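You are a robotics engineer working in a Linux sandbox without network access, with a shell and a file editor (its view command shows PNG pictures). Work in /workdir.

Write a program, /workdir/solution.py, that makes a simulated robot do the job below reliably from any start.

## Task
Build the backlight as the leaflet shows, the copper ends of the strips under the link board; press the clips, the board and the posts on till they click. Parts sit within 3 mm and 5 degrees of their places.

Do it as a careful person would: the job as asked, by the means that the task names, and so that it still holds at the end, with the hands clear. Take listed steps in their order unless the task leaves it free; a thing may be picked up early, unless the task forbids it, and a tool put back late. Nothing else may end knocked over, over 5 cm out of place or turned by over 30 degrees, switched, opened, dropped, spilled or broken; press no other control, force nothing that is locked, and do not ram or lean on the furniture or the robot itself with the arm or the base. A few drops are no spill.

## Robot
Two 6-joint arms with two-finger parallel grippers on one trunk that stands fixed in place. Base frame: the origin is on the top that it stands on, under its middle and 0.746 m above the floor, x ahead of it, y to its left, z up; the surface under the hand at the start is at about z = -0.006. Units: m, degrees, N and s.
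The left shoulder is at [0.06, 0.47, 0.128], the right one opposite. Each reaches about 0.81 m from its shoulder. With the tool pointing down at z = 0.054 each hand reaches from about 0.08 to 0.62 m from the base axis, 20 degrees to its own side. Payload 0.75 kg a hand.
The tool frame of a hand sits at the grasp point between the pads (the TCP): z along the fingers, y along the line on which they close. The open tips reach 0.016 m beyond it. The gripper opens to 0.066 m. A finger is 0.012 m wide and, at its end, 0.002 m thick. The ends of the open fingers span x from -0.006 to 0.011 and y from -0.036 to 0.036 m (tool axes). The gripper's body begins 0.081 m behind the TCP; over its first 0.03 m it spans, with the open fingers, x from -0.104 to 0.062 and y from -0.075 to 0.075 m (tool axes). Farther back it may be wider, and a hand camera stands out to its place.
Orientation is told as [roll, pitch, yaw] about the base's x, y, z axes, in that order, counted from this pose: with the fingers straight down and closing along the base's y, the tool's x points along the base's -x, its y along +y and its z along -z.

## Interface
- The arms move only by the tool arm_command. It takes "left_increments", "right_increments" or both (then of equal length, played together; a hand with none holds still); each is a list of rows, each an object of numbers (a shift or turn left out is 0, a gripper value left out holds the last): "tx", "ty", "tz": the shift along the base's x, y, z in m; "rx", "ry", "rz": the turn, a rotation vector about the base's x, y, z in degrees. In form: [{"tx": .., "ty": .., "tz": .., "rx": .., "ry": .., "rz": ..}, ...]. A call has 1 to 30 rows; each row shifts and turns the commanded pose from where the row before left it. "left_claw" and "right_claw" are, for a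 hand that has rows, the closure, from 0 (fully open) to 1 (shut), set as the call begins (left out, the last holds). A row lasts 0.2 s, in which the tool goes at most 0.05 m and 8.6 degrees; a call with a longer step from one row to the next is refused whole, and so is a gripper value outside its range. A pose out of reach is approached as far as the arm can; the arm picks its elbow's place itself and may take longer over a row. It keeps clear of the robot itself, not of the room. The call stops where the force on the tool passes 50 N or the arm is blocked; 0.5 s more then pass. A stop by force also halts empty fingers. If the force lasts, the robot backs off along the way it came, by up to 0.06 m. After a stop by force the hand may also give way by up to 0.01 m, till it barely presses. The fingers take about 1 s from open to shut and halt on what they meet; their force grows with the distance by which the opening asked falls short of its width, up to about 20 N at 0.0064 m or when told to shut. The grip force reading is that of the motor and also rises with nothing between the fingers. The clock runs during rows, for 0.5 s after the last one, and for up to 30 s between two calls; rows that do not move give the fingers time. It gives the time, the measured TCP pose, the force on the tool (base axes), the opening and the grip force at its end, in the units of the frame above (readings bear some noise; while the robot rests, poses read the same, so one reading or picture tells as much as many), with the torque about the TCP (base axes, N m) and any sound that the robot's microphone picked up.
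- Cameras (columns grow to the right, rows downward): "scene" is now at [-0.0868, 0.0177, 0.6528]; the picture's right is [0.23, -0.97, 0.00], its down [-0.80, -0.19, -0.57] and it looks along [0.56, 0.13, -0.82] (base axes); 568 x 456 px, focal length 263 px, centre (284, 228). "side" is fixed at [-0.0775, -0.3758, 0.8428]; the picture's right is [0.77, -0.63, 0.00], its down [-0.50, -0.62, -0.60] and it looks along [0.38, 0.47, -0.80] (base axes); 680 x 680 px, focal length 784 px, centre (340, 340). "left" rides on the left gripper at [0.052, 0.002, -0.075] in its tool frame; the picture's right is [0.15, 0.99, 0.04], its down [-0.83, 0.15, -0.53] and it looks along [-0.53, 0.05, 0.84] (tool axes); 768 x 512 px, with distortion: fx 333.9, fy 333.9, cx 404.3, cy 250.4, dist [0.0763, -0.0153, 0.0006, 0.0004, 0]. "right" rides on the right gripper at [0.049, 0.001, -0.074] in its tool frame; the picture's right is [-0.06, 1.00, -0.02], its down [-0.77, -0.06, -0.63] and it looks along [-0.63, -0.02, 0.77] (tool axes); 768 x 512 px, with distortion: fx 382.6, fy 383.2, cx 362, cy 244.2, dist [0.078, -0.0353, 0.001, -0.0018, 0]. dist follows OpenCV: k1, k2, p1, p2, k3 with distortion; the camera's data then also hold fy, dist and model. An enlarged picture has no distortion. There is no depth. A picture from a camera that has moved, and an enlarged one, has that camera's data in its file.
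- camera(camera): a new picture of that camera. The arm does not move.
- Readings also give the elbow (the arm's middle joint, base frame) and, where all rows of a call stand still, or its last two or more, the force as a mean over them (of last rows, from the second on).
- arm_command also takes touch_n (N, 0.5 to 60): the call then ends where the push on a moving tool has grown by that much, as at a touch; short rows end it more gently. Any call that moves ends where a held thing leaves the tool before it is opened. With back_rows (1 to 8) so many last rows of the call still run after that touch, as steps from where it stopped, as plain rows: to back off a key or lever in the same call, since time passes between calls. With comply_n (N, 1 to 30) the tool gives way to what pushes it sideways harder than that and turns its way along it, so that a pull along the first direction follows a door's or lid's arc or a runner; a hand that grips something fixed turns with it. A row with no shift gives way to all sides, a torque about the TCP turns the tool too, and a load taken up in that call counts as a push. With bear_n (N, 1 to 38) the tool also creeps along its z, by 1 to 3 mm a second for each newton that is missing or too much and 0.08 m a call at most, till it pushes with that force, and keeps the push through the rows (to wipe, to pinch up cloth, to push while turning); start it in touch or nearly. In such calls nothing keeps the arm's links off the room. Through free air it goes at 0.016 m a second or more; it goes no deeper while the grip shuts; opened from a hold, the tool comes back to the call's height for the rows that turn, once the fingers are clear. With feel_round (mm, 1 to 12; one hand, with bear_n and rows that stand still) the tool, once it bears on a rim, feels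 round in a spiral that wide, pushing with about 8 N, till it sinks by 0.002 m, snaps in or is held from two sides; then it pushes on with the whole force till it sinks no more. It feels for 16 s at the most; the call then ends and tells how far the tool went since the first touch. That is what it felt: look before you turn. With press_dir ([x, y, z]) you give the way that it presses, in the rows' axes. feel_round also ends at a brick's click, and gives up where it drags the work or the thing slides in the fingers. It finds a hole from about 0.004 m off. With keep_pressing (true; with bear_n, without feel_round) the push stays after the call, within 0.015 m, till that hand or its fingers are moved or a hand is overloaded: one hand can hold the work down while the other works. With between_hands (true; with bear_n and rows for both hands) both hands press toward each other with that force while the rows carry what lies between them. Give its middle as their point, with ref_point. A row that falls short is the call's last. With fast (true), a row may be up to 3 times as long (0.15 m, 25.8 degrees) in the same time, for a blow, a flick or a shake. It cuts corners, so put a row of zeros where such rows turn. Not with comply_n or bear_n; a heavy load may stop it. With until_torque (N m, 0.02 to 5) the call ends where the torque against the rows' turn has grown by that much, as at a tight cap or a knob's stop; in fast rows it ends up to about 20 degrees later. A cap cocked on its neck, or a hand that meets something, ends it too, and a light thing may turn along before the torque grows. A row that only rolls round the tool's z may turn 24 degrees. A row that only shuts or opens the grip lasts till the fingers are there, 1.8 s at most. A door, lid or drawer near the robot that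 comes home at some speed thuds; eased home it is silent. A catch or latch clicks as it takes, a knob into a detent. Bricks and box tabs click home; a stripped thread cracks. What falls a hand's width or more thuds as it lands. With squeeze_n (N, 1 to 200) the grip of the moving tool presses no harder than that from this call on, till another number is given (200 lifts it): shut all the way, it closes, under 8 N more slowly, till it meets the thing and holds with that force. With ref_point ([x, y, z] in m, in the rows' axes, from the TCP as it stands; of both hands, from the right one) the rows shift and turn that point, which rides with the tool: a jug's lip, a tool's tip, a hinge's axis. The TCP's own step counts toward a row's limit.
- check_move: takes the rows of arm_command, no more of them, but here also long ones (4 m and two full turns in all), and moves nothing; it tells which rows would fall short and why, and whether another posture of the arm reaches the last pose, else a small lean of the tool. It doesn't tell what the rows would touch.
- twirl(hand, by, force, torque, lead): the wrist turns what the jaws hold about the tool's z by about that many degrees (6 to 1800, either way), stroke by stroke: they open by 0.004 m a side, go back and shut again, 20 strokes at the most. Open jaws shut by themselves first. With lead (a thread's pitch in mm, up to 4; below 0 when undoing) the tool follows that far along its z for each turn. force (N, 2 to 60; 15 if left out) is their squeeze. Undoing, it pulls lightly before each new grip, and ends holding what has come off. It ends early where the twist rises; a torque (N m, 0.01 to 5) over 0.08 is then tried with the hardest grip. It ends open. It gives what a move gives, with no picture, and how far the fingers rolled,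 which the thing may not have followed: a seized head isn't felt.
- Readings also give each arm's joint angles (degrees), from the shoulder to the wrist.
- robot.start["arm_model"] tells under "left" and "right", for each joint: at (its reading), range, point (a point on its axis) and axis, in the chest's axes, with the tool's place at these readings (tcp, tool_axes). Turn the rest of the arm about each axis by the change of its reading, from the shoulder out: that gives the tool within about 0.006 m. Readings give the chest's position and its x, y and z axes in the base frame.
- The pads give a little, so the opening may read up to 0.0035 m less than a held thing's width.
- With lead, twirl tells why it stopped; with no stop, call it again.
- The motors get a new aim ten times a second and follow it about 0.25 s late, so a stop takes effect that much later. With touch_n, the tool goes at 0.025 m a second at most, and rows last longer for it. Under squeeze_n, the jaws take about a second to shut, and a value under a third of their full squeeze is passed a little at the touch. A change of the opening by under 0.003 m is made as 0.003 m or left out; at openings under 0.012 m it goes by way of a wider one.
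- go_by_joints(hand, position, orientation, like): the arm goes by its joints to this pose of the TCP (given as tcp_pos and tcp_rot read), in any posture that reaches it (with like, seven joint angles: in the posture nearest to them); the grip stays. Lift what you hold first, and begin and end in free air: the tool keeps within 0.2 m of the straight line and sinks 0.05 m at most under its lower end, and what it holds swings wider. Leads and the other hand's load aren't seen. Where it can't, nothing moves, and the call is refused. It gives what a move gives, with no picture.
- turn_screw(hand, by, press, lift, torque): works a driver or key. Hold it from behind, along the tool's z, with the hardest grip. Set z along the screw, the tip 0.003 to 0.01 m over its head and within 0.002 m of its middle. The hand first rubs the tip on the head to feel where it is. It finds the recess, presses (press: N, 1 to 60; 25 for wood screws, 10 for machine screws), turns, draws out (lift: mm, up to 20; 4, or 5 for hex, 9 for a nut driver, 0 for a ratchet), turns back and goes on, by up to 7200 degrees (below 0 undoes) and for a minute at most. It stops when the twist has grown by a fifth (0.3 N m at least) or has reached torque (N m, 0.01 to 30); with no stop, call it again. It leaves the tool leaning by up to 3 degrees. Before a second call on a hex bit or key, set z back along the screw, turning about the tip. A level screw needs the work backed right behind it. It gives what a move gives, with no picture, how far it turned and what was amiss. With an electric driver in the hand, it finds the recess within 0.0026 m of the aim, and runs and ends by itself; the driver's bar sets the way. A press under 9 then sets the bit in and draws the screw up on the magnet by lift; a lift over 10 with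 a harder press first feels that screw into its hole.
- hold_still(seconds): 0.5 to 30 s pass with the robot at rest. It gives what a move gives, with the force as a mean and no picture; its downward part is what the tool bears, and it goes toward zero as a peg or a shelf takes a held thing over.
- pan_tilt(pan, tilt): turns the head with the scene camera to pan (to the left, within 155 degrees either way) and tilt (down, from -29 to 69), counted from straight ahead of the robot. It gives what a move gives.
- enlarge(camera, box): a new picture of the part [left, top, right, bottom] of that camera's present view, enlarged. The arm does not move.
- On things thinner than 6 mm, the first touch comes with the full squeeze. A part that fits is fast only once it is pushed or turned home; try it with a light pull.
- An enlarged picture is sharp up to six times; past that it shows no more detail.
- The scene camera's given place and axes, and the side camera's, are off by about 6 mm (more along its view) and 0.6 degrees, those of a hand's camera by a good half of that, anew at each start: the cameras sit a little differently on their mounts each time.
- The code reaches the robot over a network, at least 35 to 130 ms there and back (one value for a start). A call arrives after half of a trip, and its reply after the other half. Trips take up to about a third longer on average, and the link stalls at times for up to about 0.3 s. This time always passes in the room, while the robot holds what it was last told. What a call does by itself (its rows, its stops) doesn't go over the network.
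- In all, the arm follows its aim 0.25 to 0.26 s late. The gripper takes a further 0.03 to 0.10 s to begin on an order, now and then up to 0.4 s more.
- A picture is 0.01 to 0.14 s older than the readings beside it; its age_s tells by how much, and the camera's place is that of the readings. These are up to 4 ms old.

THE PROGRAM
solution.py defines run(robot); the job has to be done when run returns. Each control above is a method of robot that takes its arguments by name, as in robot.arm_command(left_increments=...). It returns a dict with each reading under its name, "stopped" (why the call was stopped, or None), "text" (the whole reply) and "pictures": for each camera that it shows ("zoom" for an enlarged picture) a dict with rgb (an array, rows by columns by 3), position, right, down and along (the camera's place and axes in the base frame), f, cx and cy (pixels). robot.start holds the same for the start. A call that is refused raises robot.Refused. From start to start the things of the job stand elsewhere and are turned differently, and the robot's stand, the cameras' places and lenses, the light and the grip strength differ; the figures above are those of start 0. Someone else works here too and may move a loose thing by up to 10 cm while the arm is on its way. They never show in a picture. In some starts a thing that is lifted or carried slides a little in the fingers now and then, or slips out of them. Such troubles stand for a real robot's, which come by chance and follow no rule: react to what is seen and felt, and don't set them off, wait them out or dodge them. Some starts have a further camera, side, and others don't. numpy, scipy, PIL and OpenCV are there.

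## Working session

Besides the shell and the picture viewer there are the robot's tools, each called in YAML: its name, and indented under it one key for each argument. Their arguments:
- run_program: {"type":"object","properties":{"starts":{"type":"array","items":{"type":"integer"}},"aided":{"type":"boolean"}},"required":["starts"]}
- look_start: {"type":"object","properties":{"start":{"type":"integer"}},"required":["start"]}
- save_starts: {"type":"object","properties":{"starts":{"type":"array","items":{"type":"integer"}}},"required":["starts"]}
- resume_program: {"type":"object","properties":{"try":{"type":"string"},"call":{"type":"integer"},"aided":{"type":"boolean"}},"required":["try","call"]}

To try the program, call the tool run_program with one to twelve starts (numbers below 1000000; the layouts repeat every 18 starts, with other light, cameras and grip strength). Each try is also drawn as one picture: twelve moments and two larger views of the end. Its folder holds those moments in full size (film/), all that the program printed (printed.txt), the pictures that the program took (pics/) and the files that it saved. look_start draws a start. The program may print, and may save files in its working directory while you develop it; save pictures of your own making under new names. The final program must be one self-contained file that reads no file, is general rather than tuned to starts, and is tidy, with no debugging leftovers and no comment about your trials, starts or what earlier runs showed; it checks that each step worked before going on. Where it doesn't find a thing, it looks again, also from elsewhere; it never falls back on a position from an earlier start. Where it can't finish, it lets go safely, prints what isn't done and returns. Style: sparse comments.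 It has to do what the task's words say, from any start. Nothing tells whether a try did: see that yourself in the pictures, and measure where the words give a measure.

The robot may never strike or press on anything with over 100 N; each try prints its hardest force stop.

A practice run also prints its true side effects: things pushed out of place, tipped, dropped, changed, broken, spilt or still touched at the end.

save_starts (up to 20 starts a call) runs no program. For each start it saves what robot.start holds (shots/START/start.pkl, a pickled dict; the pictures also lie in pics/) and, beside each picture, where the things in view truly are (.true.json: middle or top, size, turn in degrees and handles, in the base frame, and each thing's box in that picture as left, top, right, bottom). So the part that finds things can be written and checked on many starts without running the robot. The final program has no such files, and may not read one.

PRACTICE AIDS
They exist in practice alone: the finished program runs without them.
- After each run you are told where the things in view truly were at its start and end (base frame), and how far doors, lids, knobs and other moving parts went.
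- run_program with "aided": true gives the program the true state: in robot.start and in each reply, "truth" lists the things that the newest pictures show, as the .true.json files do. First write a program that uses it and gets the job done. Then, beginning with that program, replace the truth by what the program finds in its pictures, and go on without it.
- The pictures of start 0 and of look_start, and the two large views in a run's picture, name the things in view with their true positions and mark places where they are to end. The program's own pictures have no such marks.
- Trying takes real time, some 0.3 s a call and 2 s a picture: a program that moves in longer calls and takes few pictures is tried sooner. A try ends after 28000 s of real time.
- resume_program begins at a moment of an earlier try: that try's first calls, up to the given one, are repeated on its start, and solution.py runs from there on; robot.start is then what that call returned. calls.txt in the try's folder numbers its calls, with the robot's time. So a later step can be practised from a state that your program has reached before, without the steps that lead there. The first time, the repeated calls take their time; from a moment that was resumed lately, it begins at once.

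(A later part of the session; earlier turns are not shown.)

```bash
cd /workdir && cat src/c_parts.py src/d_arm.py
```

```text
from b_vision import *
# ---------------------------------------------------------------- shapes (mm, at nominal size)

def lathe(profile, x=0.0, y=0.0, sides=32):
    angles = np.arange(sides) * 2 * np.pi / sides
    return np.array([(x + r * np.cos(a), y + r * np.sin(a), z) for r, z in profile for a in angles]) * MM


def block(xs, ys, zs):
    return np.array(list(itertools.product(xs, ys, zs)), float) * MM


def lattice(solid, spacing):
    """Points throughout a solid's bounding box."""
    ticks = [np.linspace(a, b, 1 + int(np.ceil((b - a) / (spacing * MM)))) for a, b in zip(solid.min(0), solid.max(0))]
    return np.stack(np.meshgrid(*ticks), -1).reshape(-1, 3)


def box_gap(points, solid):
    return norm(np.maximum(np.maximum(solid.min(0) - points, points - solid.max(0)), 0), axis=1).min(initial=1.0)


def fence(corners, height):
    """Points along a closed polygon."""
    return np.vstack([np.linspace(np.r_[a[:2], height], np.r_[b[:2], height], 2 + int(norm(b - a) / (5 * MM)))
                      for a, b in zip(corners, np.roll(corners, 1, 0))])


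def fingers(opening, *heights):
    """Both fingers between two heights over their tips, in the tool's frame."""
    return [np.vstack([block((-2 - 0.36 * h, 8 + 0.196 * h), side * (opening / MM / 2 + vec(0.1 * h, 1.55 + 0.45 * h)),
                             [16 - h]) for h in heights]) for side in (1, -1)]


def gripper(opening):
    """As much of it as the hand's own camera sees."""
    roots = [block((-20, 19.5), side * (opening / MM / 2 + vec(8, 62)), (-39, -70)) for side in (1, -1)]
    return fingers(opening, 0, 55, 80) + roots


PINCH = vec(3, 0, 13) * MM
RIBS = (-66, 0, 66)
RIB_PINS = (-60, 80)
POST_PINS = ((-60, 33), (-20, -33), (20, 33), (60, -33), (100, 33))
STUDS = ((-130, -33), (-130, 33))
LENSES = (-95, -25, 45, 115)
UPRIGHT, LYING, INVERTED = 0, 1, 2


def posture(T):
    return int(round(lean(T) / (90 * DEG)))


class Kind:
    """A sort of part. Its frame lies under its middle, z up as fitted. It is pinched at `handle`, along its y;
    `stroke` is the way from the top of its pins to its seat, `crown` the height at which it is pressed."""

    def __init__(self, name, scale, looks, handle, width, stroke, crown):
        self.name, self.round = name, name in ("clip", "post")
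        self.looks = [look._replace(solids=[s * scale for s in look.solids], covers=[s * scale for s in look.covers])
                      for look in looks]
        self.silhouette = self.looks[:1] if self.round else self.looks
        self.solids = [solid for look in self.silhouette for solid in look.solids]
        self.corners = np.vstack([solid[::4] if len(solid) > 8 else lattice(solid, 9) for solid in self.solids])
        self.handle, self.width, self.stroke, self.crown = (np.multiply(size, MM * scale)
                                                            for size in (handle, width, stroke, crown))

    def resting(self, R, point, level):
        """The pose with these axes that has the handle over a point and touches a level. A strip lies flat."""
        R = turn(0, 0, heading(R[:, 0])) if self.name == "strip" else R
        return pose(np.r_[point[:2] - (R @ self.handle)[:2], level - (self.corners @ R[2]).min()], R)

    def spun(self, T, angle):
        """T turned about the vertical through the handle."""
        middle = apply(T, self.handle)
        return pose(middle, turn(0, 0, angle)) @ pose(-middle) @ T

    def colour(self, view, detail):
        """Where a picture has the colour that gives such a part away."""
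        if self.name == "strip":
            return opened(relief(view.copper + 0.7 * view.yellow, 30 * MM * detail) > 0.2, 2 * MM * detail)
        if self.name == "board":
            return np.float32(view.green > 0.12)
        if self.name == "clip":
            return opened(view.plain & (relief(view.soot, 32 * MM * detail) > 0.22), 5 * MM * detail)
        return np.float32(view.plain & (view.white > np.log(115)))

    def match(self, view, poses, radius):
        """The pose near one of these that a close view bears out best, and the share of its outline that shows."""
        def refined(T):
            tilt = 0.3 if self.round and posture(T) != LYING else 2
            return fit_outline(view, T, self.silhouette, freedom(3, 3, 1, tilt, tilt, 5),
                               reaches(view, T, 2.5, 1.5, 1, 0.6, 0.6))

        fits = [refined(T) for _, T in search(view, self.silhouette, poses, radius)[:4]]
        return refined(max(fits, key=lambda fit: fit[1])[0])

    def attitudes(self, yaws, close_up=False):
        """The ways it can rest: upright, on a side, upside down. From afar a clip's two ends look alike."""
        if self.name == "strip":
            return [turn(0, 0, yaw) for yaw in yaws]
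        if self.round:
            ends = [np.eye(3), DOWNWARD] if close_up and self.name == "clip" else [np.eye(3)]
            return ends + [turn(0, 0, yaw) @ turn(0, np.pi / 2, 0) for yaw in yaws]
        return [turn(0, 0, yaw) @ turn(0, tip * DEG, 0) for tip in (0, 94, -94, 180) for yaw in yaws]


def make_kinds(scale):
    bar = block((-138, 142), (-9, 9), (0, 2))
    lenses = [lathe([(8, 2), (8, 6), (6, 9), (1.4, 10.4)], x) for x in LENSES]
    strip = [Look([bar] + lenses, "white", 0.06, True),
             Look([block((-135.4, -118.3), (y - 2.7, y + 2.7), [2]) for y in (-4, 4)], "copper", 0.08, covers=lenses),
             Look([lathe([(2.45, 2)], x) for x in RIB_PINS], "black", 0.1, covers=lenses),
             Look([lathe([(1.4, 10.4)], x) for x in LENSES], "yellow", 0.1)]
    clip = [Look([lathe([(6.4, 0), (6.4, 10.7)]), lathe([(7.5, 10.7), (7.5, 14.3), (6.9, 14.8)])], "soot", 0.08)]
    cone = lathe([(4.3, 11.4), (1.2, 28)])
    post = [Look(solids, "white", 0.04, True) for solids in (
        [lathe([(7, 0), (7, 11.4)]), cone], [lathe([(6.9, 11.4)]), cone], [cone], [lathe([(1.2, 28)])])]
    plate = block((-9, 9), (-78, 78), (7.4, 9))
    connector = block((-7.8, 7.8), (-13, 13), (9, 23))
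    contacts = [block((-5, 5), (y - 8, y + 8), (1, 7.4)) for y in RIBS]
    board = [Look([plate] + [lathe([(8.2, 0), (8.2, 9)], 0, y) for _, y in STUDS], "green", 0.05,
                  covers=[connector] + contacts),
             Look([connector] + contacts, "white", 0.08, covers=[plate]),
             Look([block((-4, 4), (-10, 10), [23])] + [lathe([(2.25, 9)], 0, y) for _, y in STUDS], "black", 0.1,
                  covers=[connector, plate])]
    return [Kind("strip", scale, strip, handle=(10, 0, 0), width=18, stroke=9, crown=0),
            Kind("clip", scale, clip, handle=(0, 0, 8), width=15, stroke=7, crown=14.8),
            Kind("board", scale, board, handle=(0, 0, 16), width=26, stroke=10.6, crown=23),
            Kind("post", scale, post, handle=(0, 0, 7), width=14, stroke=7, crown=11.4)]


def pin(x, y, foot, top):
    return lathe([(1.7, foot), (1.7, top - 1.15), (1.2, top)], x, y, 16)


class Seat:
    """Where a part belongs in the pan, the pins that it covers, and the marks that show before and after."""

    def __init__(self, kind, scale, place, pins, before, after=()):
        self.kind, self.T = kind, pose(vec(*place) * MM * scale)
        self.filled = self.home = False
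        self.failures = self.presses = 0
        self.pins = [solid * scale for solid in pins]
        self.before, self.after = (np.reshape(marks, (-1, 3)) * MM * scale for marks in (before, after))

    @property
    def marks(self):
        return self.after if self.filled else self.before


class Pan:
    """Its frame lies on the middle of its floor, with the link end at -x."""

    def __init__(self, scale, T):
        self.scale, self.T = scale, T
        self.floor = 7 * MM * scale
        self.shell = block((-170, 170), (-105, 105), (-7, 19)) * scale
        self.kinds = strip, clip, board, post = make_kinds(scale)
        studs = [solid for x, y in STUDS for solid in (lathe([(4.5, 0), (4.5, 7.6)], x, y), pin(x, y, 7.6, 18.2))]
        self.seats = (
            [Seat(strip, scale, (0, y, 6), [], (), [(x, y, 16.5) for x in LENSES]) for y in RIBS]
            + [Seat(clip, scale, (x, y, 8), [pin(x, y, 6, 15)], (x, y, 11), (x, y, 16)) for x in RIB_PINS for y in RIBS]
            + [Seat(board, scale, (-130, 0, 7.6), studs, [(x, y, 5.5) for x, y in STUDS])]
            + [Seat(post, scale, (x, y, 0), [pin(x, y, 0, 7)], (x, y, 3.5)) for x, y in POST_PINS])

    def open_seats(self, kind):
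        return [seat for seat in self.seats if seat.kind is kind and not seat.filled]

    def wanting(self, kind):
        return [seat for seat in self.seats if seat.kind is kind and not seat.home]

    @property
    def marks(self):
        return np.vstack([seat.marks for seat in self.seats])

    def pins(self, *seats):
        """The look of these seats' pins, as far as they stand out of the strips."""
        strips = [seat.T[1, 3] for seat in self.seats[:3] if seat.filled]
        return Look([np.maximum(solid, (-1, -1, seat.T[2, 3] * (solid[0, 1] in strips)))
                     for seat in seats for solid in seat.pins], "yellow", 0.1)

    def guides(self, seat):
        """The seats of the pins that a part goes onto; a strip shares them with its clips."""
        return [seat] if seat.pins else [other for other in self.seats[3:9] if other.T[1, 3] == seat.T[1, 3]]

    def is_bare(self, view, T, seat, unseen=True):
        """Whether the seat's pins show, as far as they are in sight."""
        inside = (view.mask(T, self.pins(seat).solids) > 0) & (view.hidden == 0)
        return (view.yellow[inside] > 0.15).mean() > 0.45 if inside.any() else unseen

    @property
    def looks(self):
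        fitted = [seat.kind.looks[-1]._replace(solids=[apply(seat.T, solid) for solid in seat.kind.looks[-1].solids])
                  for seat in self.seats if seat.filled and len(seat.after)]
        return [self.pins(*(seat for seat in self.seats if not seat.filled))] + fitted

    def landmarks(self, view):
        """The marks, the pixels of golden and of black spots, and which of these have each mark's colour."""
        def sized(pixels, area, least, most):
            size = area / view.resolution(view.on_level(pixels, self.T[2, 3] + 12 * MM)) ** 2 / MM ** 2
            return pixels[(size > least) & (size < most) & view.shows(pixels, 6)]

        gold = sized(*spots(relief(view.yellow, 91), 0.14), 2.5, 250)
        black = np.vstack([sized(*spots(opened(view.black > -np.log(level), 3), 0.5), 130, 480) for level in (70, 95, 120)])
        clips = [seat.filled and seat.kind.name == "clip" for seat in self.seats for _ in seat.marks]
        return self.marks, np.vstack([gold, black]), np.equal.outer(clips, np.arange(len(gold) + len(black)) >= len(gold))

    def locate(self, view, spin, slack):
        """The pan's pose as this view has it, or None."""
        landmarks = self.landmarks(view)
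        T, found = fit_marks(view, constellation(view, self.T, *landmarks, spin), *landmarks, slack)
        T, share = fit_outline(view, T, self.looks, slack, (3, 3, 2, 2))
        return T if found.sum() >= 5 and share > 0.6 else None

    def confirm(self, view, expected, slack):
        """The pan's pose from a close view that shows only a few marks."""
        T, _ = fit_marks(view, expected, *self.landmarks(view), slack)
        T, share = fit_outline(view, T, self.looks, slack, (6, 4, 3, 2, 2), expected)
        if share < 0.5 and view.shows(view.project(apply(T, self.marks)), 12).sum() > 1:
            raise Setback("the pan is not where it was")
        return T

    def move(self, T, level):
        self.T = pose((*T[:2, 3], level), turn(0, 0, heading(T[:, 0])))
from c_parts import *
# ---------------------------------------------------------------- arms

DEAD_BAND = vec(0.3, 0.65, 0.5, 0.08, 0.08, 0.2) * DEG
STIFFNESS = vec(100, 250, 250, 50, 100, 30)
DETOUR = vec(0, 0.55, 0, 0, 0, 0) * DEG
FULL_OPENING = 66 * MM
TOUCH_FORCE = 6.5
ROW_KEYS = ("tx", "ty", "tz", "rx", "ry", "rz")
LIKELY_ERRORS = np.r_[vec(0.7, 0.5, 0.5, 2, 1, 2.5) * DEG, vec(8, 8, 8) * MM, freedom(1, 1, 1, 0.3, 0.3, 0.3)]


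class Arm:
    """Moves one hand in spite of joint friction. Poses are true ones; only `q` holds readings."""

    def __init__(self, robot, name):
        self.robot, self.name = robot, name
        self.kin = Kinematics(robot.start["arm_model"][name], np.array(robot.start["chest position"]))
        self.home = pose((0.27, 1.1 * self.kin.shoulder[1], 0.2), attitude(0))
        self.errors, self.sightings = np.zeros(15), []
        self.lead = np.zeros(6)
        self.clicks = 0
        self.load = self.held = None
        self.note(robot.start)
        self.lens = View(robot.start["pictures"][name])
        self.mount = self.camera = inv(self.tool) @ self.lens.T

    def note(self, reply):
        R = Rotation.from_euler("xyz", reply[self.name + "_tcp_rot"], degrees=True).as_matrix()
        self.q = self.kin.inverse(pose(reply[self.name + "_tcp_pos"], R @ DOWNWARD))
        self.force = np.array(reply[self.name + "_ft_force"])
        self.width = reply[self.name + "_gripper_width"]

    def pose_at(self, q, errors=None):
        """The errors are those of the joints' zeros, of the arm's place and of the fingers on the wrist."""
        e = self.errors if errors is None else errors
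        return pose(e[6:9]) @ self.kin.forward(q + e[:6]) @ nudged(np.eye(4), e[9:])

    def angles(self, T):
        e = self.errors
        return self.kin.inverse(pose(-e[6:9]) @ T @ inv(nudged(np.eye(4), e[9:]))) - e[:6]

    @property
    def tool(self):
        return self.pose_at(self.q)

    @property
    def touches(self):
        return self.force[2] > TOUCH_FORCE

    def learn(self, T):
        """Takes note that the tool has been seen to be at T."""
        self.sightings.append((self.q, T))
        scatter = freedom(0.5, 0.5, 0.5, 0.2, 0.2, 0.1)

        def misfit(e):
            return np.concatenate([offset(seen, self.pose_at(q, e)) / scatter for q, seen in self.sightings]
                                  + [e / LIKELY_ERRORS])

        self.errors = least_squares(misfit, self.errors, x_scale=LIKELY_ERRORS, loss="soft_l1", f_scale=2.5).x

    def follow(self, angles, **options):
        aims = [self.kin.forward(q) for q in angles]
        steps = [offset(b, a) for a, b in zip(aims, aims[1:])]
        rows = [dict(zip(ROW_KEYS, map(float, np.r_[s[:3], s[3:] / DEG]))) for s in steps]
        for i in range(0, len(rows), 30):
            reply = self.robot.arm_command(**{self.name + "_increments": rows[i:i + 30]}, **options)
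            self.note(reply)
            self.clicks += sum(str(reply.get("heard")).count(sound) for sound in ("snap", "click"))
            if reply["stopped"]:
                self.lead = np.zeros(6)
                raise Setback(reply["stopped"])

    def path(self, q0, goal):
        """Joint angles along a straight line, as a function of the share of the way."""
        q1 = self.angles(goal)
        p0, p1 = self.kin.forward(q0)[:3, 3], self.kin.forward(q1)[:3, 3]
        return lambda t: self.kin.inverse(pose(p0 + t * (p1 - p0), self.kin.forward(q0 + t * (q1 - q0))))

    def travel(self, *goals, speed=0.035):
        """Straight, eased moves. `lead` is how far each joint's command runs ahead of the joint."""
        aims, q = [self.q + self.lead], self.q
        for goal in goals:
            along = self.path(q, goal)
            coarse = [self.kin.forward(along(t)) for t in np.linspace(0, 1, 9)]
            way = 8 * np.abs([offset(b, a) for a, b in zip(coarse, coarse[1:])]).max(0)
            pace = np.r_[0.5, np.ones(int(max(norm(way[:3]) / speed, norm(way[3:]) / (7 * DEG)))), 0.5, 0.2]
            for t in np.cumsum(pace) / pace.sum():
                step, q = along(t) - q, along(t)
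                self.lead = np.clip(self.lead + 8 * step, -DEAD_BAND, DEAD_BAND)
                aims.append(q + self.lead)
        self.follow(aims + aims[-1:])

    def descend(self, goal):
        """Across first, then down."""
        over = raised(goal, max(0, -self.way_to(goal)[2]))
        self.travel(over, goal, speed=15 * MM)

    def jacobian(self):
        here = self.tool
        return np.array([offset(self.pose_at(self.q + 1e-5 * d), here) / 1e-5 for d in np.eye(6)]).T

    def bear(self, force):
        """Leads the joints on so far that a resting tool pushes down with about this force."""
        torque = -force * self.jacobian()[2]
        lead = torque / STIFFNESS + DEAD_BAND * np.sign(torque) * vec(0, 1, 1, 0, 0, 0)
        aim = self.q + lead
        self.follow(list(np.linspace(self.q + self.lead, aim, 4)) + [aim])
        self.lead = aim - self.q

    def push(self, most, give):
        """Bears down harder and harder, till something clicks or gives way."""
        self.bear(3)
        start = self.tool
        for force in range(8, most + 1, 5):
            if self.clicks or norm(self.force) > 40 or norm(self.way_to(start)[:3]) > give:
                break
            self.bear(force)
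            if force > 30 and not self.clicks and norm(self.force) < 40:
                self.stir(2.5 * MM)
        self.bear(0)

    def creep(self, step, joints, axes, free=True):
        """Makes a small step with the given joints. The shoulder's detour keeps it from being ignored."""
        q0, J = self.q, self.jacobian()
        change = np.zeros(6)
        change[joints] = np.linalg.solve(J[np.ix_(axes, joints)], step[axes])
        lead = np.where(np.abs(change) > 0.03 * DEG, np.sign(change) * DEAD_BAND, 0.5 * self.lead)
        aim = q0 + change + lead
        self.follow([q0 + self.lead, aim - np.copysign(DETOUR, lead), aim, aim, aim])
        went = self.q - q0
        lead += change - went
        slid = (free and not self.touches) & ((np.abs(went) > 0.12 * DEG) | (np.abs(lead) > DEAD_BAND))
        self.lead = np.where(slid, 0.5 * (lead + np.sign(np.where(change, change, lead)) * DEAD_BAND), lead)

    def sink(self, goal):
        """A step down that something may block. The shoulder's arc crosses the upright through the goal early on."""
        step, arc = self.way_to(goal), self.jacobian()[:3, 1]
        step[2] = max(step[2], -5 * MM)
        step[:2] += arc[:2] / arc[2] * min(step[2] + 2 * MM, 0)
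        self.creep(step, [1, 3, 4, 5], [0, 1, 2, 5], free=False)

    def land(self, goal):
        """Sinks till it is there or blocked, and gives the height that is left."""
        heights = [np.inf, -self.way_to(goal)[2]]
        for _ in range(7):
            self.sink(raised(goal, -1.5 * MM))
            heights.append(-self.way_to(goal)[2])
            if heights[-1] < 1.5 * MM or self.touches or heights[-3] - heights[-1] < 1.5 * MM:
                break
        return heights[-1]

    def stir(self, radius):
        """Circles once with the wrist, while the arm goes on pushing as it does."""
        aim, J = self.q + self.lead, self.jacobian()[np.ix_([0, 1, 5], [3, 4, 5])]
        circle = [aim + np.r_[0, 0, 0, np.linalg.solve(J, radius * vec(np.cos(a), np.sin(a), 0))] - DETOUR * (i % 2)
                  for i, a in enumerate(np.linspace(0, 2 * np.pi, 18))]
        self.follow([aim] + circle + [aim, aim])
        self.lead = aim - self.q

    def way_to(self, goal):
        return offset(goal @ pose(PINCH), self.tool @ pose(PINCH))

    def settle(self, goal, across=1.0 * MM, height=1.2 * MM, yaw=1.5 * DEG, tilt=2 * DEG, tries=8):
        """Closes the last millimetres, with as few of the big, sticky joints as will do. A touch ends it."""
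        for _ in range(tries):
            e = self.way_to(goal)
            if self.touches and e[2] < 0:
                break
            if norm(e[3:5]) > tilt or norm(e[:2]) > 4 * MM:
                self.creep(e, [0, 1, 2, 3, 4, 5], [0, 1, 2, 3, 4, 5])
            elif abs(e[2]) > height:
                self.creep(e, [1, 3, 4, 5], [0, 1, 2, 5])
            elif norm(e[:2]) > across or abs(e[5]) > yaw:
                self.creep(0.75 * e, [3, 4, 5], [0, 1, 5])
            else:
                break

    def grip(self, width):
        self.follow([self.q] * 2, **{self.name + "_claw": float(np.clip(1 - width / FULL_OPENING, 0, 1))})

    def look(self, points=None):
        """A picture from this hand, enlarged round the points if any, with the fingers blanked out."""
        box = np.r_[0, 0, self.lens.size]
        if points is not None:
            self.lens.T = self.tool @ self.camera
            uv = self.lens.project(points)
            low = np.clip(uv.min(0), 0, self.lens.size - 100)
            box = np.r_[low, np.clip(uv.max(0), low + 100, self.lens.size)]
        view = View(self.robot.enlarge(camera=self.name, box=[int(b) for b in box])["pictures"]["zoom"])
        self.q = self.kin.inverse(view.T @ inv(self.mount))
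        view.T = self.tool @ self.camera
        view.hide(self.tool, gripper(self.width), round(0.5 * MM * view.resolution(self.tool[:3, 3])))
        return view

    def find_own_fingers(self):
        """Corrects the camera's place on the hand; the open fingers must stand against something light."""
        view = self.look(apply(self.tool, block((-25, 25), (-55, 55), [5])))
        view.T = self.mount
        view.hidden = view.mask(np.eye(4), fingers(self.width, 24, 60), 2)
        T, share = fit_outline(view, np.eye(4), [Look(fingers(self.width, 0, 25), "dark", 0.15)],
                               freedom(3, 3, 3, 0.3, 0.3, 0.3), (50, 40, 30, 20, 12, 8, 5, 3, 3))
        if share < 0.6:
            raise Setback(f"the {self.name} camera does not show its fingers clearly")
        self.camera = inv(T) @ self.mount
```

```bash
cd /workdir && cat src/a_geom.py src/b_vision.py; cat build.py; cat exp/log.py exp/e8.py exp/drop.py
```

```text
"""Builds the LED backlight: strips, clips, link board and posts, in the leaflet's order."""
import contextlib
import heapq
import itertools
from collections import namedtuple

import cv2
import numpy as np
from scipy.ndimage import map_coordinates
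from scipy.optimize import least_squares
from scipy.spatial import cKDTree
from scipy.spatial.transform import Rotation

MM = 0.001
DEG = np.pi / 180
UP = np.array([0.0, 0.0, 1.0])
YAWS = np.arange(0, 360, 15) * DEG
DOWNWARD = np.diag([-1.0, 1.0, -1.0])
norm = np.linalg.norm


class Setback(Exception):
    """A step did not work and may be tried again."""


# ---------------------------------------------------------------- geometry

def vec(*values):
    return np.array(values, float)


def unit(v):
    return v / norm(v)


def wrap(angle):
    return (angle + np.pi) % (2 * np.pi) - np.pi


def heading(v):
    return np.arctan2(v[1], v[0])


def turn(*rotvec):
    return cv2.Rodrigues(np.array(rotvec, float))[0]


def rotvec(R):
    return Rotation.from_matrix(R[:3, :3]).as_rotvec()


def pose(p=(0, 0, 0), R=None):
    T = np.eye(4)
    T[:3, 3] = p
    if R is not None:
        T[:3, :3] = R[:3, :3]
    return T


def inv(T):
    return pose(-T[:3, :3].T @ T[:3, 3], T[:3, :3].T)


def apply(T, points):
    return np.asarray(points) @ T[:3, :3].T + T[:3, 3]


def nudged(T, step):
    """T shifted and turned about its own origin, both in the outer frame's axes."""
    return pose(T[:3, 3] + step[:3], turn(*step[3:6]) @ T[:3, :3])


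def offset(T, origin):
    return np.r_[T[:3, 3] - origin[:3, 3], rotvec(T[:3, :3] @ origin[:3, :3].T)]


def raised(T, height):
    return pose(T[:3, 3] + height * UP, T)


def lean(T):
    return np.arccos(np.clip(T[2, 2], -1, 1))


def attitude(yaw, pitch=0.0):
    """Tool axes; a positive pitch lifts the camera's side of the gripper."""
    return turn(0, 0, yaw) @ turn(0, pitch, 0) @ DOWNWARD


class Kinematics:
    """Waist, shoulder, elbow and a spherical wrist. The angles are geometric, the same for both arms."""

    def __init__(self, model, chest):
        point = np.array(model["point"]) + chest
        self.shoulder = point[1]
        self.upper = norm(point[3] - point[1])
        self.fore = norm(point[5] - point[3])
        self.hand = norm(np.array(model["tcp"]) + chest - point[5])
        self.bend_limit = model["range"][5][1] * DEG
        self.roll_limit = model["range"][6][1] * DEG

    def joints(self, q):
        waist = turn(0, 0, q[0])
        elbow = self.shoulder + waist @ turn(0, q[1], 0) @ vec(0, 0, self.upper)
        forearm = waist @ turn(0, q[1] + q[2], 0)
        return elbow, elbow + self.fore * forearm[:, 2], forearm

    def forward(self, q):
        _, wrist, forearm = self.joints(q)
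        R = forearm @ turn(0, 0, q[3]) @ turn(0, q[4], 0) @ turn(0, 0, q[5])
        return pose(wrist + self.hand * R[:, 2], R)

    def inverse(self, T):
        w = T[:3, 3] - self.hand * T[:3, 2] - self.shoulder
        elbow = np.arccos(np.clip((w @ w - self.upper ** 2 - self.fore ** 2) / (2 * self.upper * self.fore), -1, 1))
        shoulder = (np.arctan2(norm(w[:2]), w[2])
                    - np.arctan2(self.fore * np.sin(elbow), self.upper + self.fore * np.cos(elbow)))
        M = (turn(0, 0, heading(w)) @ turn(0, shoulder + elbow, 0)).T @ T[:3, :3]
        return vec(heading(w), shoulder, elbow, heading(M[:, 2]), lean(M), np.arctan2(M[2, 1], -M[2, 0]))
from a_geom import *
# ---------------------------------------------------------------- pictures

Look = namedtuple("Look", "solids channel least either_way covers", defaults=[False, ()])


class View:
    """An undistorted, white-balanced picture and its camera's pose."""

    def __init__(self, picture, T=None):
        self.f = picture["f"]
        self.centre = vec(picture["cx"], picture["cy"]) - 0.5
        axes = np.c_[picture["right"], picture["down"], picture["along"]]
        self.T = pose(picture["position"], Rotation.from_matrix(axes).as_matrix()) if T is None else T
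        self.size = vec(*picture["rgb"].shape[1::-1])
        log = np.log(cv2.GaussianBlur(picture["rgb"].astype(np.float32), (0, 0), 0.8) + 20)
        few = log[::4, ::4].reshape(-1, 3)
        few = few[(np.ptp(few, axis=1) < 0.35) & (few.mean(1) > np.log(100))]
        if len(few) > 50:
            log -= np.median(few - few.mean(1, keepdims=True), 0)
        r, g, b = cv2.split(log)
        self.white = np.minimum(np.minimum(r, g), b)
        self.black = -np.maximum(np.maximum(r, g), b)
        self.soot = self.black - 0.8 * np.maximum(b - r, -0.45)
        self.tint = -self.white - self.black
        self.plain = (self.tint < 0.5) & (b - r < 0.22) & (np.abs(2 * g - r - b) < 0.3)
        self.yellow = np.clip(np.minimum(r, g) - b - np.maximum(r - g - 0.3, 0), 0, 0.6)
        self.copper = np.clip(r - np.maximum(g, b) - 0.3 * np.maximum(g - b, 0), 0, 0.4)
        self.green = np.clip(g - np.maximum(r, b), 0, 0.3)
        self.blue = np.minimum(b - g, 2 * (g - r))
        self.dark = -np.minimum((r + g + b) / 3, np.log(130))
        self.hidden = np.zeros(r.shape, np.uint8)

    def project(self, points):
        c = apply(inv(self.T), points)
        return self.centre + self.f * c[..., :2] / np.maximum(c[..., 2:], 5 * MM)

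    def on_level(self, pixels, z):
        xy = (np.asarray(pixels) - self.centre) / self.f
        ray = np.concatenate([xy, np.ones_like(xy[..., :1])], -1) @ self.T[:3, :3].T
        return self.T[:3, 3] + ray * (z - self.T[2, 3]) / ray[..., 2:]

    def resolution(self, point):
        """Pixels per metre at a point."""
        return self.f / np.maximum(apply(inv(self.T), point)[..., 2], 30 * MM)

    def shows(self, pixels, margin=3):
        inside = np.all((pixels >= margin) & (pixels <= self.size - 1 - margin), -1)
        return inside & (sample(self.hidden, pixels) == 0)

    def slopes(self, look, blur):
        """Per pixel: the edge's direction, shorter where the edge is faint, and whether the pixel is shown."""
        image = cv2.GaussianBlur(getattr(self, look.channel), (0, 0), max(blur, 0.3))
        gx, gy = cv2.Sobel(image, -1, 1, 0), cv2.Sobel(image, -1, 0, 1)
        shown = np.pad(np.float32(self.hidden == 0)[1:-1, 1:-1], 1)
        gain = shown / np.sqrt(gx ** 2 + gy ** 2 + (3 * look.least / np.hypot(blur, 1.0)) ** 2)
        return np.dstack([gx * gain, gy * gain, shown]).astype(np.float32)

    def hulls(self, T, solids):
        """For each convex solid in view, the corners of its outline and their pixels."""
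        for solid in solids:
            solid = solid[apply(inv(self.T) @ T, solid)[:, 2] > 15 * MM]
            if len(solid) >= 3:
                uv = self.project(apply(T, solid))
                order = cv2.convexHull(uv.astype(np.float32), returnPoints=False)[:, 0]
                yield solid[order], uv[order]

    def mask(self, T, solids, grow=0):
        image = np.zeros_like(self.hidden)
        for _, uv in self.hulls(T, solids):
            cv2.fillConvexPoly(image, np.round(uv * 8).astype(np.int32), 255, shift=3)
        return (cv2.dilate if grow > 0 else cv2.erode)(image, disc(2 * abs(grow) + 1))

    def hide(self, T, solids, grow=2):
        self.hidden |= self.mask(T, solids, grow)


def disc(size):
    return cv2.getStructuringElement(cv2.MORPH_ELLIPSE, (int(size) | 1,) * 2)


def opened(image, size):
    return cv2.morphologyEx(image.astype(np.float32), cv2.MORPH_OPEN, disc(size))


def relief(image, size):
    """How far things narrower than `size` stand out from their surroundings."""
    return cv2.morphologyEx(cv2.medianBlur(image, 3), cv2.MORPH_TOPHAT, np.ones((int(size) | 1,) * 2, np.uint8))


def sample(image, pixels):
    return map_coordinates(image, [pixels[..., 1], pixels[..., 0]], order=1, mode="nearest")


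def spots(image, threshold, smallest=3):
    """Middles and areas of the patches that exceed a threshold."""
    count, labels, stats, _ = cv2.connectedComponentsWithStats((image > threshold).astype(np.uint8))
    rows, cols = np.nonzero(labels)
    owner, weight = labels[rows, cols], image[rows, cols] - 0.5 * threshold
    sums = np.array([np.bincount(owner, weight * k, count)[1:] for k in (cols, rows, 1)]).T
    big = stats[1:, 4] >= smallest
    return sums[big, :2] / sums[big, 2:], stats[1:, 4][big]


def outline(view, T, look, spacing=3.0, only_shown=True):
    """Visible points (in the thing's frame) on the outline of a union of solids, and their normals in the picture."""
    points, normals, owners, sides = [np.zeros((0, 3))], [np.zeros((0, 2))], [np.zeros(0)], []
    for corners, uv in view.hulls(T, look.solids):
        side = np.roll(uv, -1, 0) - uv
        length = norm(side, axis=1) + 1e-9
        normal = np.c_[side[:, 1], -side[:, 0]] / length[:, None]
        run = np.r_[0, np.cumsum(length)]
        s = np.linspace(0, run[-1], int(np.clip(run[-1] / spacing, 10, 300)), endpoint=False)
        k = np.searchsorted(run, s, "right") - 1
        points.append(corners[k] + ((s - run[k]) / length[k])[:, None] * (np.roll(corners, -1, 0) - corners)[k])
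        normals.append(normal[k])
        owners.append(np.full(len(s), len(sides)))
        sides.append((normal, (normal * uv).sum(1)))
    points, normals, owners = np.vstack(points), np.vstack(normals), np.concatenate(owners)
    uv = view.project(apply(T, points))
    keep = view.shows(uv) | (not only_shown)
    for i, (normal, level) in enumerate(sides):
        keep &= (owners == i) | ((uv @ normal.T - level).max(1) > 0.5)
    ray = apply(inv(T), view.T[:3, 3]) - points + 1e-12
    for cover in look.covers:
        cuts = (np.stack([cover.min(0) + 0.1 * MM, cover.max(0) - 0.1 * MM])[:, None] - points) / ray
        keep &= np.maximum(cuts.min(0).max(1), 0) > cuts.max(0).min(1)
    return points[keep], normals[keep]


def find_edges(image, uv, normals, reach, either_way):
    """Along each normal: where the image drops most steeply, and by how much."""
    steps = np.arange(-reach - 2, reach + 3.0)
    profile = sample(image, uv[:, None] + steps[:, None] * normals[:, None])
    drop, steep = (level[:, :-2] - level[:, 2:] for level in (profile, np.sinh(profile)))
    if either_way:
        drop, steep = np.abs(drop), np.abs(steep)
    rows, k = np.arange(len(uv)), 1 + np.argmax(steep[:, 1:-1] * (1 - 0.5 * np.abs(steps[2:-2]) / reach), 1)
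    before, peak, after = (steep[rows, k + i] for i in (-1, 0, 1))
    shift = np.clip(0.5 * (after - before) / np.maximum(2 * peak - before - after, 1e-6), -1, 1)
    return steps[k + 1] + shift, drop[rows, k]


def reaches(view, T, *millimetres):
    return [int(max(3, m * MM * view.resolution(T[:3, 3]))) for m in millimetres]


def fit_outline(view, T, looks, freedom, reaches, expected=None):
    """Moves T till its outlines lie on edges. Gives the pose and the share of the outline that was found."""
    expected = T if expected is None else expected
    share = 0.0
    for reach in reaches:
        found, total = [], 0
        for look in looks:
            points, normals = outline(view, T, look)
            uv = view.project(apply(T, points))
            distance, drop = find_edges(getattr(view, look.channel), uv, normals, reach, look.either_way)
            good = (drop > look.least) & view.shows(uv + distance[:, None] * normals)
            found.append(np.c_[points, normals, distance][good])
            total += len(points)
        found = np.vstack(found)
        if len(found) < 8:
            return T, 0.0
        points, normals, distance = found[:, :3], found[:, 3:5], found[:, 5]
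        uv = view.project(apply(T, points))
        J = np.array([((view.project(apply(nudged(T, 1e-5 * d), points)) - uv) * normals).sum(1) / 1e-5
                      for d in np.eye(6)]).T
        step = np.zeros(6)
        for spread in (reach, 0.4 * reach, 0.2 * reach):
            weight = 1 / (1 + ((distance - J @ step) / spread) ** 2) / (0.5 * reach) ** 2
            step = np.linalg.solve(J.T @ (J * weight[:, None]) + np.diag(freedom ** -2),
                                   J.T @ (weight * distance) - offset(T, expected) / freedom ** 2)
        T = nudged(T, step)
        share = np.sum(np.abs(distance - J @ step) < 1.5) / total
    return T, share


def search(view, looks, poses, radius):
    """Slides each pose over its level and gives (score, pose) where its outline suits the picture best, best first."""
    detail = view.resolution(poses[0][:3, 3])
    step = max(1.0 * MM, 1.0 / detail)
    grid = np.arange(-int(radius / step), int(radius / step) + 1) * step
    shifts = np.array([(x, y, 0) for x in grid for y in grid if np.hypot(x, y) <= radius])
    slopes = [view.slopes(look, 0.5 * MM * detail) for look in looks]
    results = []
    for T in poses:
        total, count = np.zeros(len(shifts)), np.full(len(shifts), 4.0)
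        for look, slope in zip(looks, slopes):
            points, normals = outline(view, T, look, 2 * step * detail, only_shown=False)
            c = np.float32(apply(inv(view.T) @ T, points)) + np.float32(shifts @ view.T[:3, :3])[:, None]
            u, v = (np.clip(view.centre[i] + 0.5 + view.f * c[..., i] / c[..., 2], 0, view.size[i] - 1).astype(int)
                    for i in (0, 1))
            gx, gy, shown = np.moveaxis(slope[v, u], -1, 0)
            across, along = -gx * normals[:, 0] - gy * normals[:, 1], gx * normals[:, 1] - gy * normals[:, 0]
            total += (across * (across if look.either_way else np.abs(across)) - along ** 2).sum(1)
            count += (0.3 + 0.7 * shown).sum(1)
        best = np.argmax(total / count)
        results.append((total[best] / count[best], pose(T[:3, 3] + shifts[best], T)))
    return sorted(results, key=lambda result: -result[0])


def constellation(view, T, marks, pixels, alike, spin):
    """The pose, turned by up to `spin` from T, at which most of the marks lie on pixels that are like them."""
    world = apply(T, marks)
    seen, known = (p[:, 0] + 1j * p[:, 1] for p in (view.on_level(pixels, world[:, 2].mean()), world))
    i, j = np.nonzero(np.triu(np.abs(np.abs(known[:, None] - known) - 0.11) < 0.055))
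    k, m = np.nonzero(np.abs(np.abs(seen[:, None] - seen) - 0.11) < 0.07)
    ratio = (seen[m] - seen[k]) / (known[j] - known[i])[:, None]
    a, b = np.nonzero((np.abs(np.abs(ratio) - 1) < 0.14) & (np.abs(np.angle(ratio)) <= spin) & alike[i][:, k] & alike[j][:, m])
    if not len(a):
        return T
    ratio, shift = ratio[a, b], seen[k[b]] - ratio[a, b] * known[i[a]]
    moved = ratio[:, None] * known + shift[:, None]
    gaps = np.array([np.abs(places[:, None] - seen[row]).min(1, initial=1.0) for places, row in zip(moved.T, alike)])
    best = np.argmax(np.exp(-(gaps / (6 * MM)) ** 2).sum(0) - 5 * np.abs(moved - known).mean(1))
    size, camera = np.abs(ratio[best]), view.T[:3, 3]
    origin = ratio[best] * complex(*T[:2, 3]) + shift[best]
    origin = vec(origin.real, origin.imag, world[:, 2].mean() - size * marks[:, 2].mean())
    return pose(camera + (origin - camera) / size, turn(0, 0, np.angle(ratio[best])) @ T[:3, :3])


def freedom(x, y, z, roll, pitch, yaw):
    return np.r_[vec(x, y, z) * MM, vec(roll, pitch, yaw) * DEG]


def fit_marks(view, T, marks, pixels, alike, slack):
    """Moves T till its marks lie on the nearest pixels that are like them. Gives the pose and which marks were found."""
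    step, found = np.zeros(6), np.zeros(len(marks), bool)
    for gate in vec(9, 6, 3, 2) * MM if len(pixels) else ():
        world = apply(nudged(T, step), marks)
        gaps = np.where(alike, norm(view.project(world)[:, None] - pixels, axis=2), np.inf)
        nearest = gaps.argmin(1)
        found = (gaps.min(1) < gate * view.resolution(world)) & (gaps.argmin(0)[nearest] == np.arange(len(marks)))

        def misfit(x):
            error = view.project(apply(nudged(T, x), marks[found])) - pixels[nearest[found]]
            return np.r_[(error / (1 + (error / 1.5) ** 2) ** 0.25).ravel() / 0.7, x / slack]

        step = least_squares(misfit, step, x_scale=slack, max_nfev=15).x
    return nudged(T, step), found
import sys,re,glob
# build.py [extra files]: concatenates src/*.py (+ extras) into solution.py
out=[]
for f in sorted(glob.glob('src/*.py'))+sys.argv[1:]:
    t=re.sub(r'^from [a-z]_\w+ import \*\n','',open(f).read(),flags=re.M)
    out.append(t.strip('\n')+'\n')
open('solution.py','w').write('\n\n'.join(out))
compile(open('solution.py').read(),'solution.py','exec')
import pickle,time,traceback,os,sys
np.set_printoptions(linewidth=200,formatter={'float':lambda x:'%.1f'%x})
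_LOG=open('log.txt','w',buffering=1)
class S: arm=None;t=0;n=0;job=None;view=None;stack=[];truth=None
def P(*a): print('%4d %3d'%(S.t,S.n),*a,file=_LOG)
def fmt(e): return '%s%s'%(e[:3]/MM,e[3:]/DEG)
def say(tag,arm,put): P('  ',tag,fmt(offset(arm.tool,put)),'F',arm.force,'w%.1f'%(arm.width/MM))
_REC=open('rec.pkl','wb')
def rec(**k): pickle.dump(dict(k,n=S.n,t=S.t,where=list(S.stack)),_REC);_REC.flush()
class Spy:
    def __init__(s,r): s.r=r;s.start=r.start;s.Refused=r.Refused
    def __getattr__(s,name):
        def f(**k):
            r=getattr(s.r,name)(**k);S.n+=1;S.t=r.get('t',S.t)
            if r.get('truth'): rec(what='truth',truth=r['truth'])
            extra=[l for l in r['text'].split('\n') if not l.startswith(('t:','left_','right_','chest','head pan','left joints','right joints'))]
            if name=='arm_command':
                if extra: P('   TEXT',extra)
                rec(what='cmd',k=k,r={a:b for a,b in r.items() if a not in('text','pictures','truth')})
            return r
        return f
def wrap_fn(owner,name,after=None,before=None):
    f=owner[name] if isinstance(owner,dict) else getattr(owner,name)
    def g(*a,**k):
        if before: before(*a,**k)
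        S.stack.append(name)
        try: r=f(*a,**k)
        finally: S.stack.pop()
        if after: after(r,*a,**k)
        return r
    if isinstance(owner,dict): owner[name]=g
    else: setattr(owner,name,g)
def _kind(looks): return next((k.name for k in S.job.pan.kinds if k.looks[0].solids is looks[0].solids),'x')
def _search(r,view,looks,poses,radius):
    if 'survey' not in S.stack and 'hunt' not in S.stack: P('   search',_kind(looks),'%.2f'%r[0][0],fmt(offset(r[0][1],poses[len(poses)//2])))
def _fit(r,view,T,looks,fr,re,expected=None):
    if 'measure_hold' in S.stack: return S.sh.append(r[1])
    E=T if expected is None else expected;e=offset(r[0],E);A=S.arm or S.job.arms[0];R=turn(-np.pi/2,0,0) if 'measure_hold' in S.stack else A.tool[:3,:3].T
    P('   outline',S.stack[-1],_kind(looks),'%.2f'%r[1],fmt(np.r_[R@e[:3],R@e[3:]]))
    rec(what='outline',kind=_kind(looks),cam=view.T,T=r[0],T0=E,scale=S.job.pan.scale,tool=A.tool,w=A.width,pan=S.job.pan.T,share=r[1])
def _marks(r,view,T,*a): P('   marks',r[1].sum(),fmt(offset(r[0],T)))
def _look(v,arm,*a): S.arm=arm;rec(what='look',arm=arm.name,cam=v.T,tool=arm.tool,w=arm.width,pan=S.job.pan.T,scale=S.job.pan.scale,held=arm.held,kind=arm.load and arm.load.kind.name,filled=[s.filled for s in S.job.pan.seats])
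def _view(v,b,*a): rec(what='scene',cam=v.T,pan=b.pan.T,scale=b.pan.scale,filled=[s.filled for s in b.pan.seats],lift=b.lift.copy())
def _settle(r,arm,goal,**k): P('   settled',S.n-S.n0,fmt(offset(arm.tool,goal)))
wrap_fn(globals(),'search',_search);wrap_fn(globals(),'fit_outline',_fit);wrap_fn(globals(),'fit_marks',_marks)
wrap_fn(Arm,'look',_look);wrap_fn(Bench,'view',_view);wrap_fn(Arm,'settle',_settle,lambda *a,**k:setattr(S,'n0',S.n))
wrap_fn(Arm,'bear',lambda r,a,f:rec(what='bear',q=a.q,lead=a.lead,F=a.force,J=a.jacobian()))
wrap_fn(Arm,'creep');wrap_fn(Arm,'travel')
wrap_fn(Arm,'learn',lambda r,a,T:P('   learn',a.name,a.errors[:6]/DEG,a.errors[6:12]/MM,'res',fmt(offset(T,a.tool))))
wrap_fn(Bench,'survey',lambda r,b,*a,**k:P('SURVEY scale %.3f'%b.pan.scale,b.pan.T[:2,3]/MM,*['%s%d(%d,%d)%d'%(p.kind.name[0],posture(p.T),*p.middle[:2]/MM,p.score*100) for p in b.loose]))
wrap_fn(Job,'choose',lambda r,j,k:P('STEP',k.name,posture(r[0].T),r[1].action,r[1].arm.name,r[1].tool[:2,3]/MM,'pitch %d'%(np.arcsin(r[1].tool[2,0])/DEG),'q',r[1].arm.angles(r[1].tool)//DEG,'seat %d'%j.pan.seats.index(r[1].seat) if r[1].seat else ''))
wrap_fn(Job,'take',lambda r,j,p,s:P('  took w%+.1f'%((s.arm.width-p.kind.width)/MM),s.arm.load is not None))
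wrap_fn(Job,'fit',lambda r,j,p,s:P('FITTED',p.kind.name,s.seat.filled,s.seat.home))
wrap_fn(Job,'secure',lambda r,j,s:P('FITTED secure'),lambda j,s:P('STEP',s.kind.name,0,'secure - pitch 0'))
wrap_fn(Job,'is_seated',lambda r,*a:P('  seated',r))
wrap_fn(Pan,'is_bare',lambda r,*a,**k:k or P('   bare',r))
wrap_fn(Job,'vantage',lambda r,j,a,s,T,sp:sp and P('   vantage',(inv(T)@r)[:3,3]/MM,'strain %.1f'%strain(a,r)))
wrap_fn(Job,'measure_hold',lambda r,j,a,v:(P('   hold',fmt(offset(a.held@pose(a.load.kind.handle),S.h@pose(a.load.kind.handle))),'%.2f %.2f'%(S.sh[0],max(S.sh[1:]))),rec(what='outline',kind=a.load.kind.name,cam=v.T,T=a.tool@a.held,T0=a.tool@S.h,scale=j.pan.scale)),lambda j,a,v:(setattr(S,'h',a.held),setattr(S,'sh',[])))
wrap_fn(Job,'engage',lambda r,j,a,T,*k:say('engaged %s'%r,a,T))
wrap_fn(Arm,'land',None,lambda a,T:setattr(S,'seat',T))
for _n in('sink','stir','bear'): wrap_fn(Arm,_n,lambda r,a,x,_n=_n:'add' in S.stack and say(_n+(' %d'%x if _n=='bear' else ''),a,S.seat))
for _n in [n for n,v in vars(Job).items() if callable(v) and v.__name__!='g' and n not in('__init__','persist','build')]: wrap_fn(Job,_n)
_init=Setback.__init__
def _sb(self,*a): _init(self,*a);P('SETBACK',*a,S.stack)
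Setback.__init__=_sb
_ji=Job.__init__
def _j(self,robot): S.job=self;_ji(self,Spy(robot))
Job.__init__=_j
_run=run
def run(robot):
    try: _run(robot)
    except Exception: P(traceback.format_exc());print('CRASH')
    print(''.join('x' if s.home else 'o' if s.filled else '.' for s in S.job.pan.seats),' '*2500)
import random
_follow=Arm.follow
S.drops=None
def _f(self,angles,**o):
    if S.drops is None:
        S.rng=random.Random(int(self.robot.start['pictures']['scene']['rgb'].astype(int).sum()));S.drops=dict(strip=1,clip=2,board=1,post=2)
    if self.load and 'fly' in S.stack and 'take_stock' not in S.stack and len(angles)>6 and S.drops[self.load.kind.name] and S.rng.random()<dict(strip=.3,clip=.25,board=.5,post=.2)[self.load.kind.name]:
        S.drops[self.load.kind.name]-=1;k=S.rng.randrange(3,len(angles));_follow(self,angles[:k]+[angles[k-1]]*2)
        _follow(self,[self.q]*2,**{self.name+'_claw':float(1-(self.width+.008)/.066)});_follow(self,[self.q]*2,**{self.name+'_claw':1.})
        self.lead=angles[k-1]-self.q
        raise Setback('DROPPED %s at %s'%(self.load.kind.name,self.tool[:3,3]/MM))
    _follow(self,angles,**o)
Arm.follow=_f
```

```bash
cd /workdir && (time python3 t17.py 14 2>&1 | tail -40 | cut -c1-220)
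```

```text
36 49 want 15 got 15 b81 c85 c84 c84 c84 c84 c82 p84 p82 p81 p80 p77 s84 s83 s82 | rest p57! p52! p55! p56! p52!
36 524 want 5 got 5 p85 p83 p82 p81 p79 | rest p54! p52! p54!
38 49 want 15 got 15 b71 c82 c82 c82 c82 c82 c81 p82 p81 p81 p80 p77 s84 s84 s82 | rest p64! p60! p55! p57! p51 p51! p60! p62! p56!
38 560 want 5 got 5 p81 p81 p79 p79 p77 | rest p56 p57 p53! p51 p52! p56! p57!
40 49 want 15 got 15 b85 c84 c84 c84 c83 c83 c82 p83 p83 p82 p78 p63 s87 s84 s82 | rest p59! p53! p50! p60! p50! p53! p55!
40 561 want 5 got 5 p83 p83 p83 p83 p66 | rest p62! p51! p50! p57! p52! p59!
42 50 want 15 got 14 b75 c83 c82 c82 c82 c81 c71 p83 p80 p79 p74 s84 s84 s84 | rest p51! p50! p52! p52! p52! p51! p65! p57!
42 845 want 1 got 0 | rest p53! p54! p54! p54! p52! p50! p61! p51! p51!
45 49 want 15 got 15 b84 c84 c84 c84 c83 c83 c83 p85 p83 p78 p70 p69 s85 s84 s84 | rest p52! p55! p60! p51!
45 1067 want 1 got 0 | rest p54! p51! p51! p54! p52! p53! p51! p51!
47 49 want 15 got 15 b82 c84 c84 c83 c82 c75 c60 p84 p83 p83 p82 p67 s88 s87 s85 | rest c56 c56 p53! p57! p58! p56! p58! p56!
47 586 want 5 got 5 p84 p84 p83 p82 p67 | rest p51! p56! p54! p58! p59!
48 49 want 15 got 15 b72 c84 c83 c83 c83 c83 c83 p81 p80 p79 p75 p74 s87 s86 s83 | rest p54! c56 c58 p61! p54! p54!
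48 447 want 5 got 5 p81 p80 p79 p75 p71 | rest p54! p52! p50! p54! p52! p54! p50! p59! p58! p52! p53! p52!
50 49 want 15 got 15 b82 c84 c84 c84 c84 c83 c83 p87 p86 p78 p72 p52 s86 s86 s83 | rest p57! p56! p62! p63! p63! p53! p60! p53!
50 524 want 5 got 5 p85 p85 p81 p75 p58 | rest p56! p62! p60! p60! p50!
51 49 want 15 got 15 b82 c83 c83 c83 c83 c80 c72 p83 p81 p81 p81 p64 s82 s80 s79 | rest p56! p51! p50 p53! p59! p54! p52! p51! p52!
51 535 want 5 got 5 p83 p82 p81 p80 p70 | rest p58! p52! p51! p50! p55! p59! p50! p58! p51! p52! p50! p53! p52! p51!
53 49 want 15 got 15 b84 c83 c83 c82 c82 c81 c81 p82 p81 p81 p80 p54 s84 s83 s81 | rest p55! p54! p53! p57! p51 p55! p57! p58!
53 586 want 5 got 5 p82 p81 p80 p78 p59 | rest p51! p52! p55! p54! p50! p50! p52! p54! p54!
59 49 want 15 got 15 b84 c84 c83 c83 c83 c82 c82 p83 p83 p79 p77 p72 s83 s80 s79 | rest p53! p52! p50! p51 p62! p56! p59! p52! p54! p53!
59 805 want 1 got 1 p83 | rest p50! p52! p50! p55! p57! p57! p50! p61!
61 49 want 15 got 15 b61 c85 c85 c85 c84 c84 c83 p84 p81 p78 p77 p76 s87 s87 s86 | rest p55! p57! p61! p61! p56! p58!
61 772 want 1 got 1 p86 | rest p58! p52! p50! p59! p58! p52! p64! p53!
real	1m45.713s
user	1m44.237s
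sys	0m1.026s
```

```bash
cd /workdir && python3 build.py exp/log.py exp/e8.py && (time python3 smoke.py 200 | cut -c1-150 | tail -20); cat smoke.py | head -60
```

```text
Not fitted: 6 x clip, 1 x board, 5 x post, because end of replay at 161.
The right hand is not clear, because end of replay at 161.
xxx............                                                                                                                                       
# replays run 014/36 against solution.py; only crashes matter
import os,sys,pickle,glob,json,cv2,numpy as np,importlib.util,time
from show import records,picture,pics
d='/workdir/runs/014_start36';R=records(d);cmd={r['n']:r['r'] for r in R if r['what']=='cmd'};cam={r['n']:r.get('arm','scene') for r in R if r['what'] in('look','scene')}
LIM=int(sys.argv[1]) if sys.argv[1:] else 200
class Rb:
    start=pickle.load(open('/workdir/shots/36/start.pkl','rb'));n=0;k=0
    class Refused(Exception): pass
    def tick(s):
        s.k+=1
        if s.k>LIM: raise s.Refused('end of replay at %d'%s.n)
    def arm_command(s,**k):
        s.tick()
        if s.n+1 in cmd: s.n+=1
        return dict(cmd[max(n for n in cmd if n<=s.n)],text='')
    def pan_tilt(s,**k): s.n+=1;return dict(text='')
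    def camera(s,**k):
        s.n+=1;f=sorted(glob.glob(d+'/pics/*_scene.png'))[-1];p=json.load(open(f[:-3]+'json'));p['rgb']=cv2.imread(f)[...,::-1].copy();return dict(text='',pictures=dict(scene=p))
    def enlarge(s,camera,box):
        s.tick();c=[n for n in cam if n>s.n and n<s.n+12 and cam[n]==camera]
        if c: s.n=c[0]
        return dict(text='',pictures=dict(zoom=picture(d,max(n for n in cam if n<=s.n and cam[n]==camera))))
os.makedirs('/tmp/smoke',exist_ok=True);os.chdir('/tmp/smoke')
sp=importlib.util.spec_from_file_location('sol','/workdir/solution.py');m=importlib.util.module_from_spec(sp);sp.loader.exec_module(m);m.run(Rb())
real	0m22.183s
user	0m21.905s
sys	0m0.488s
```

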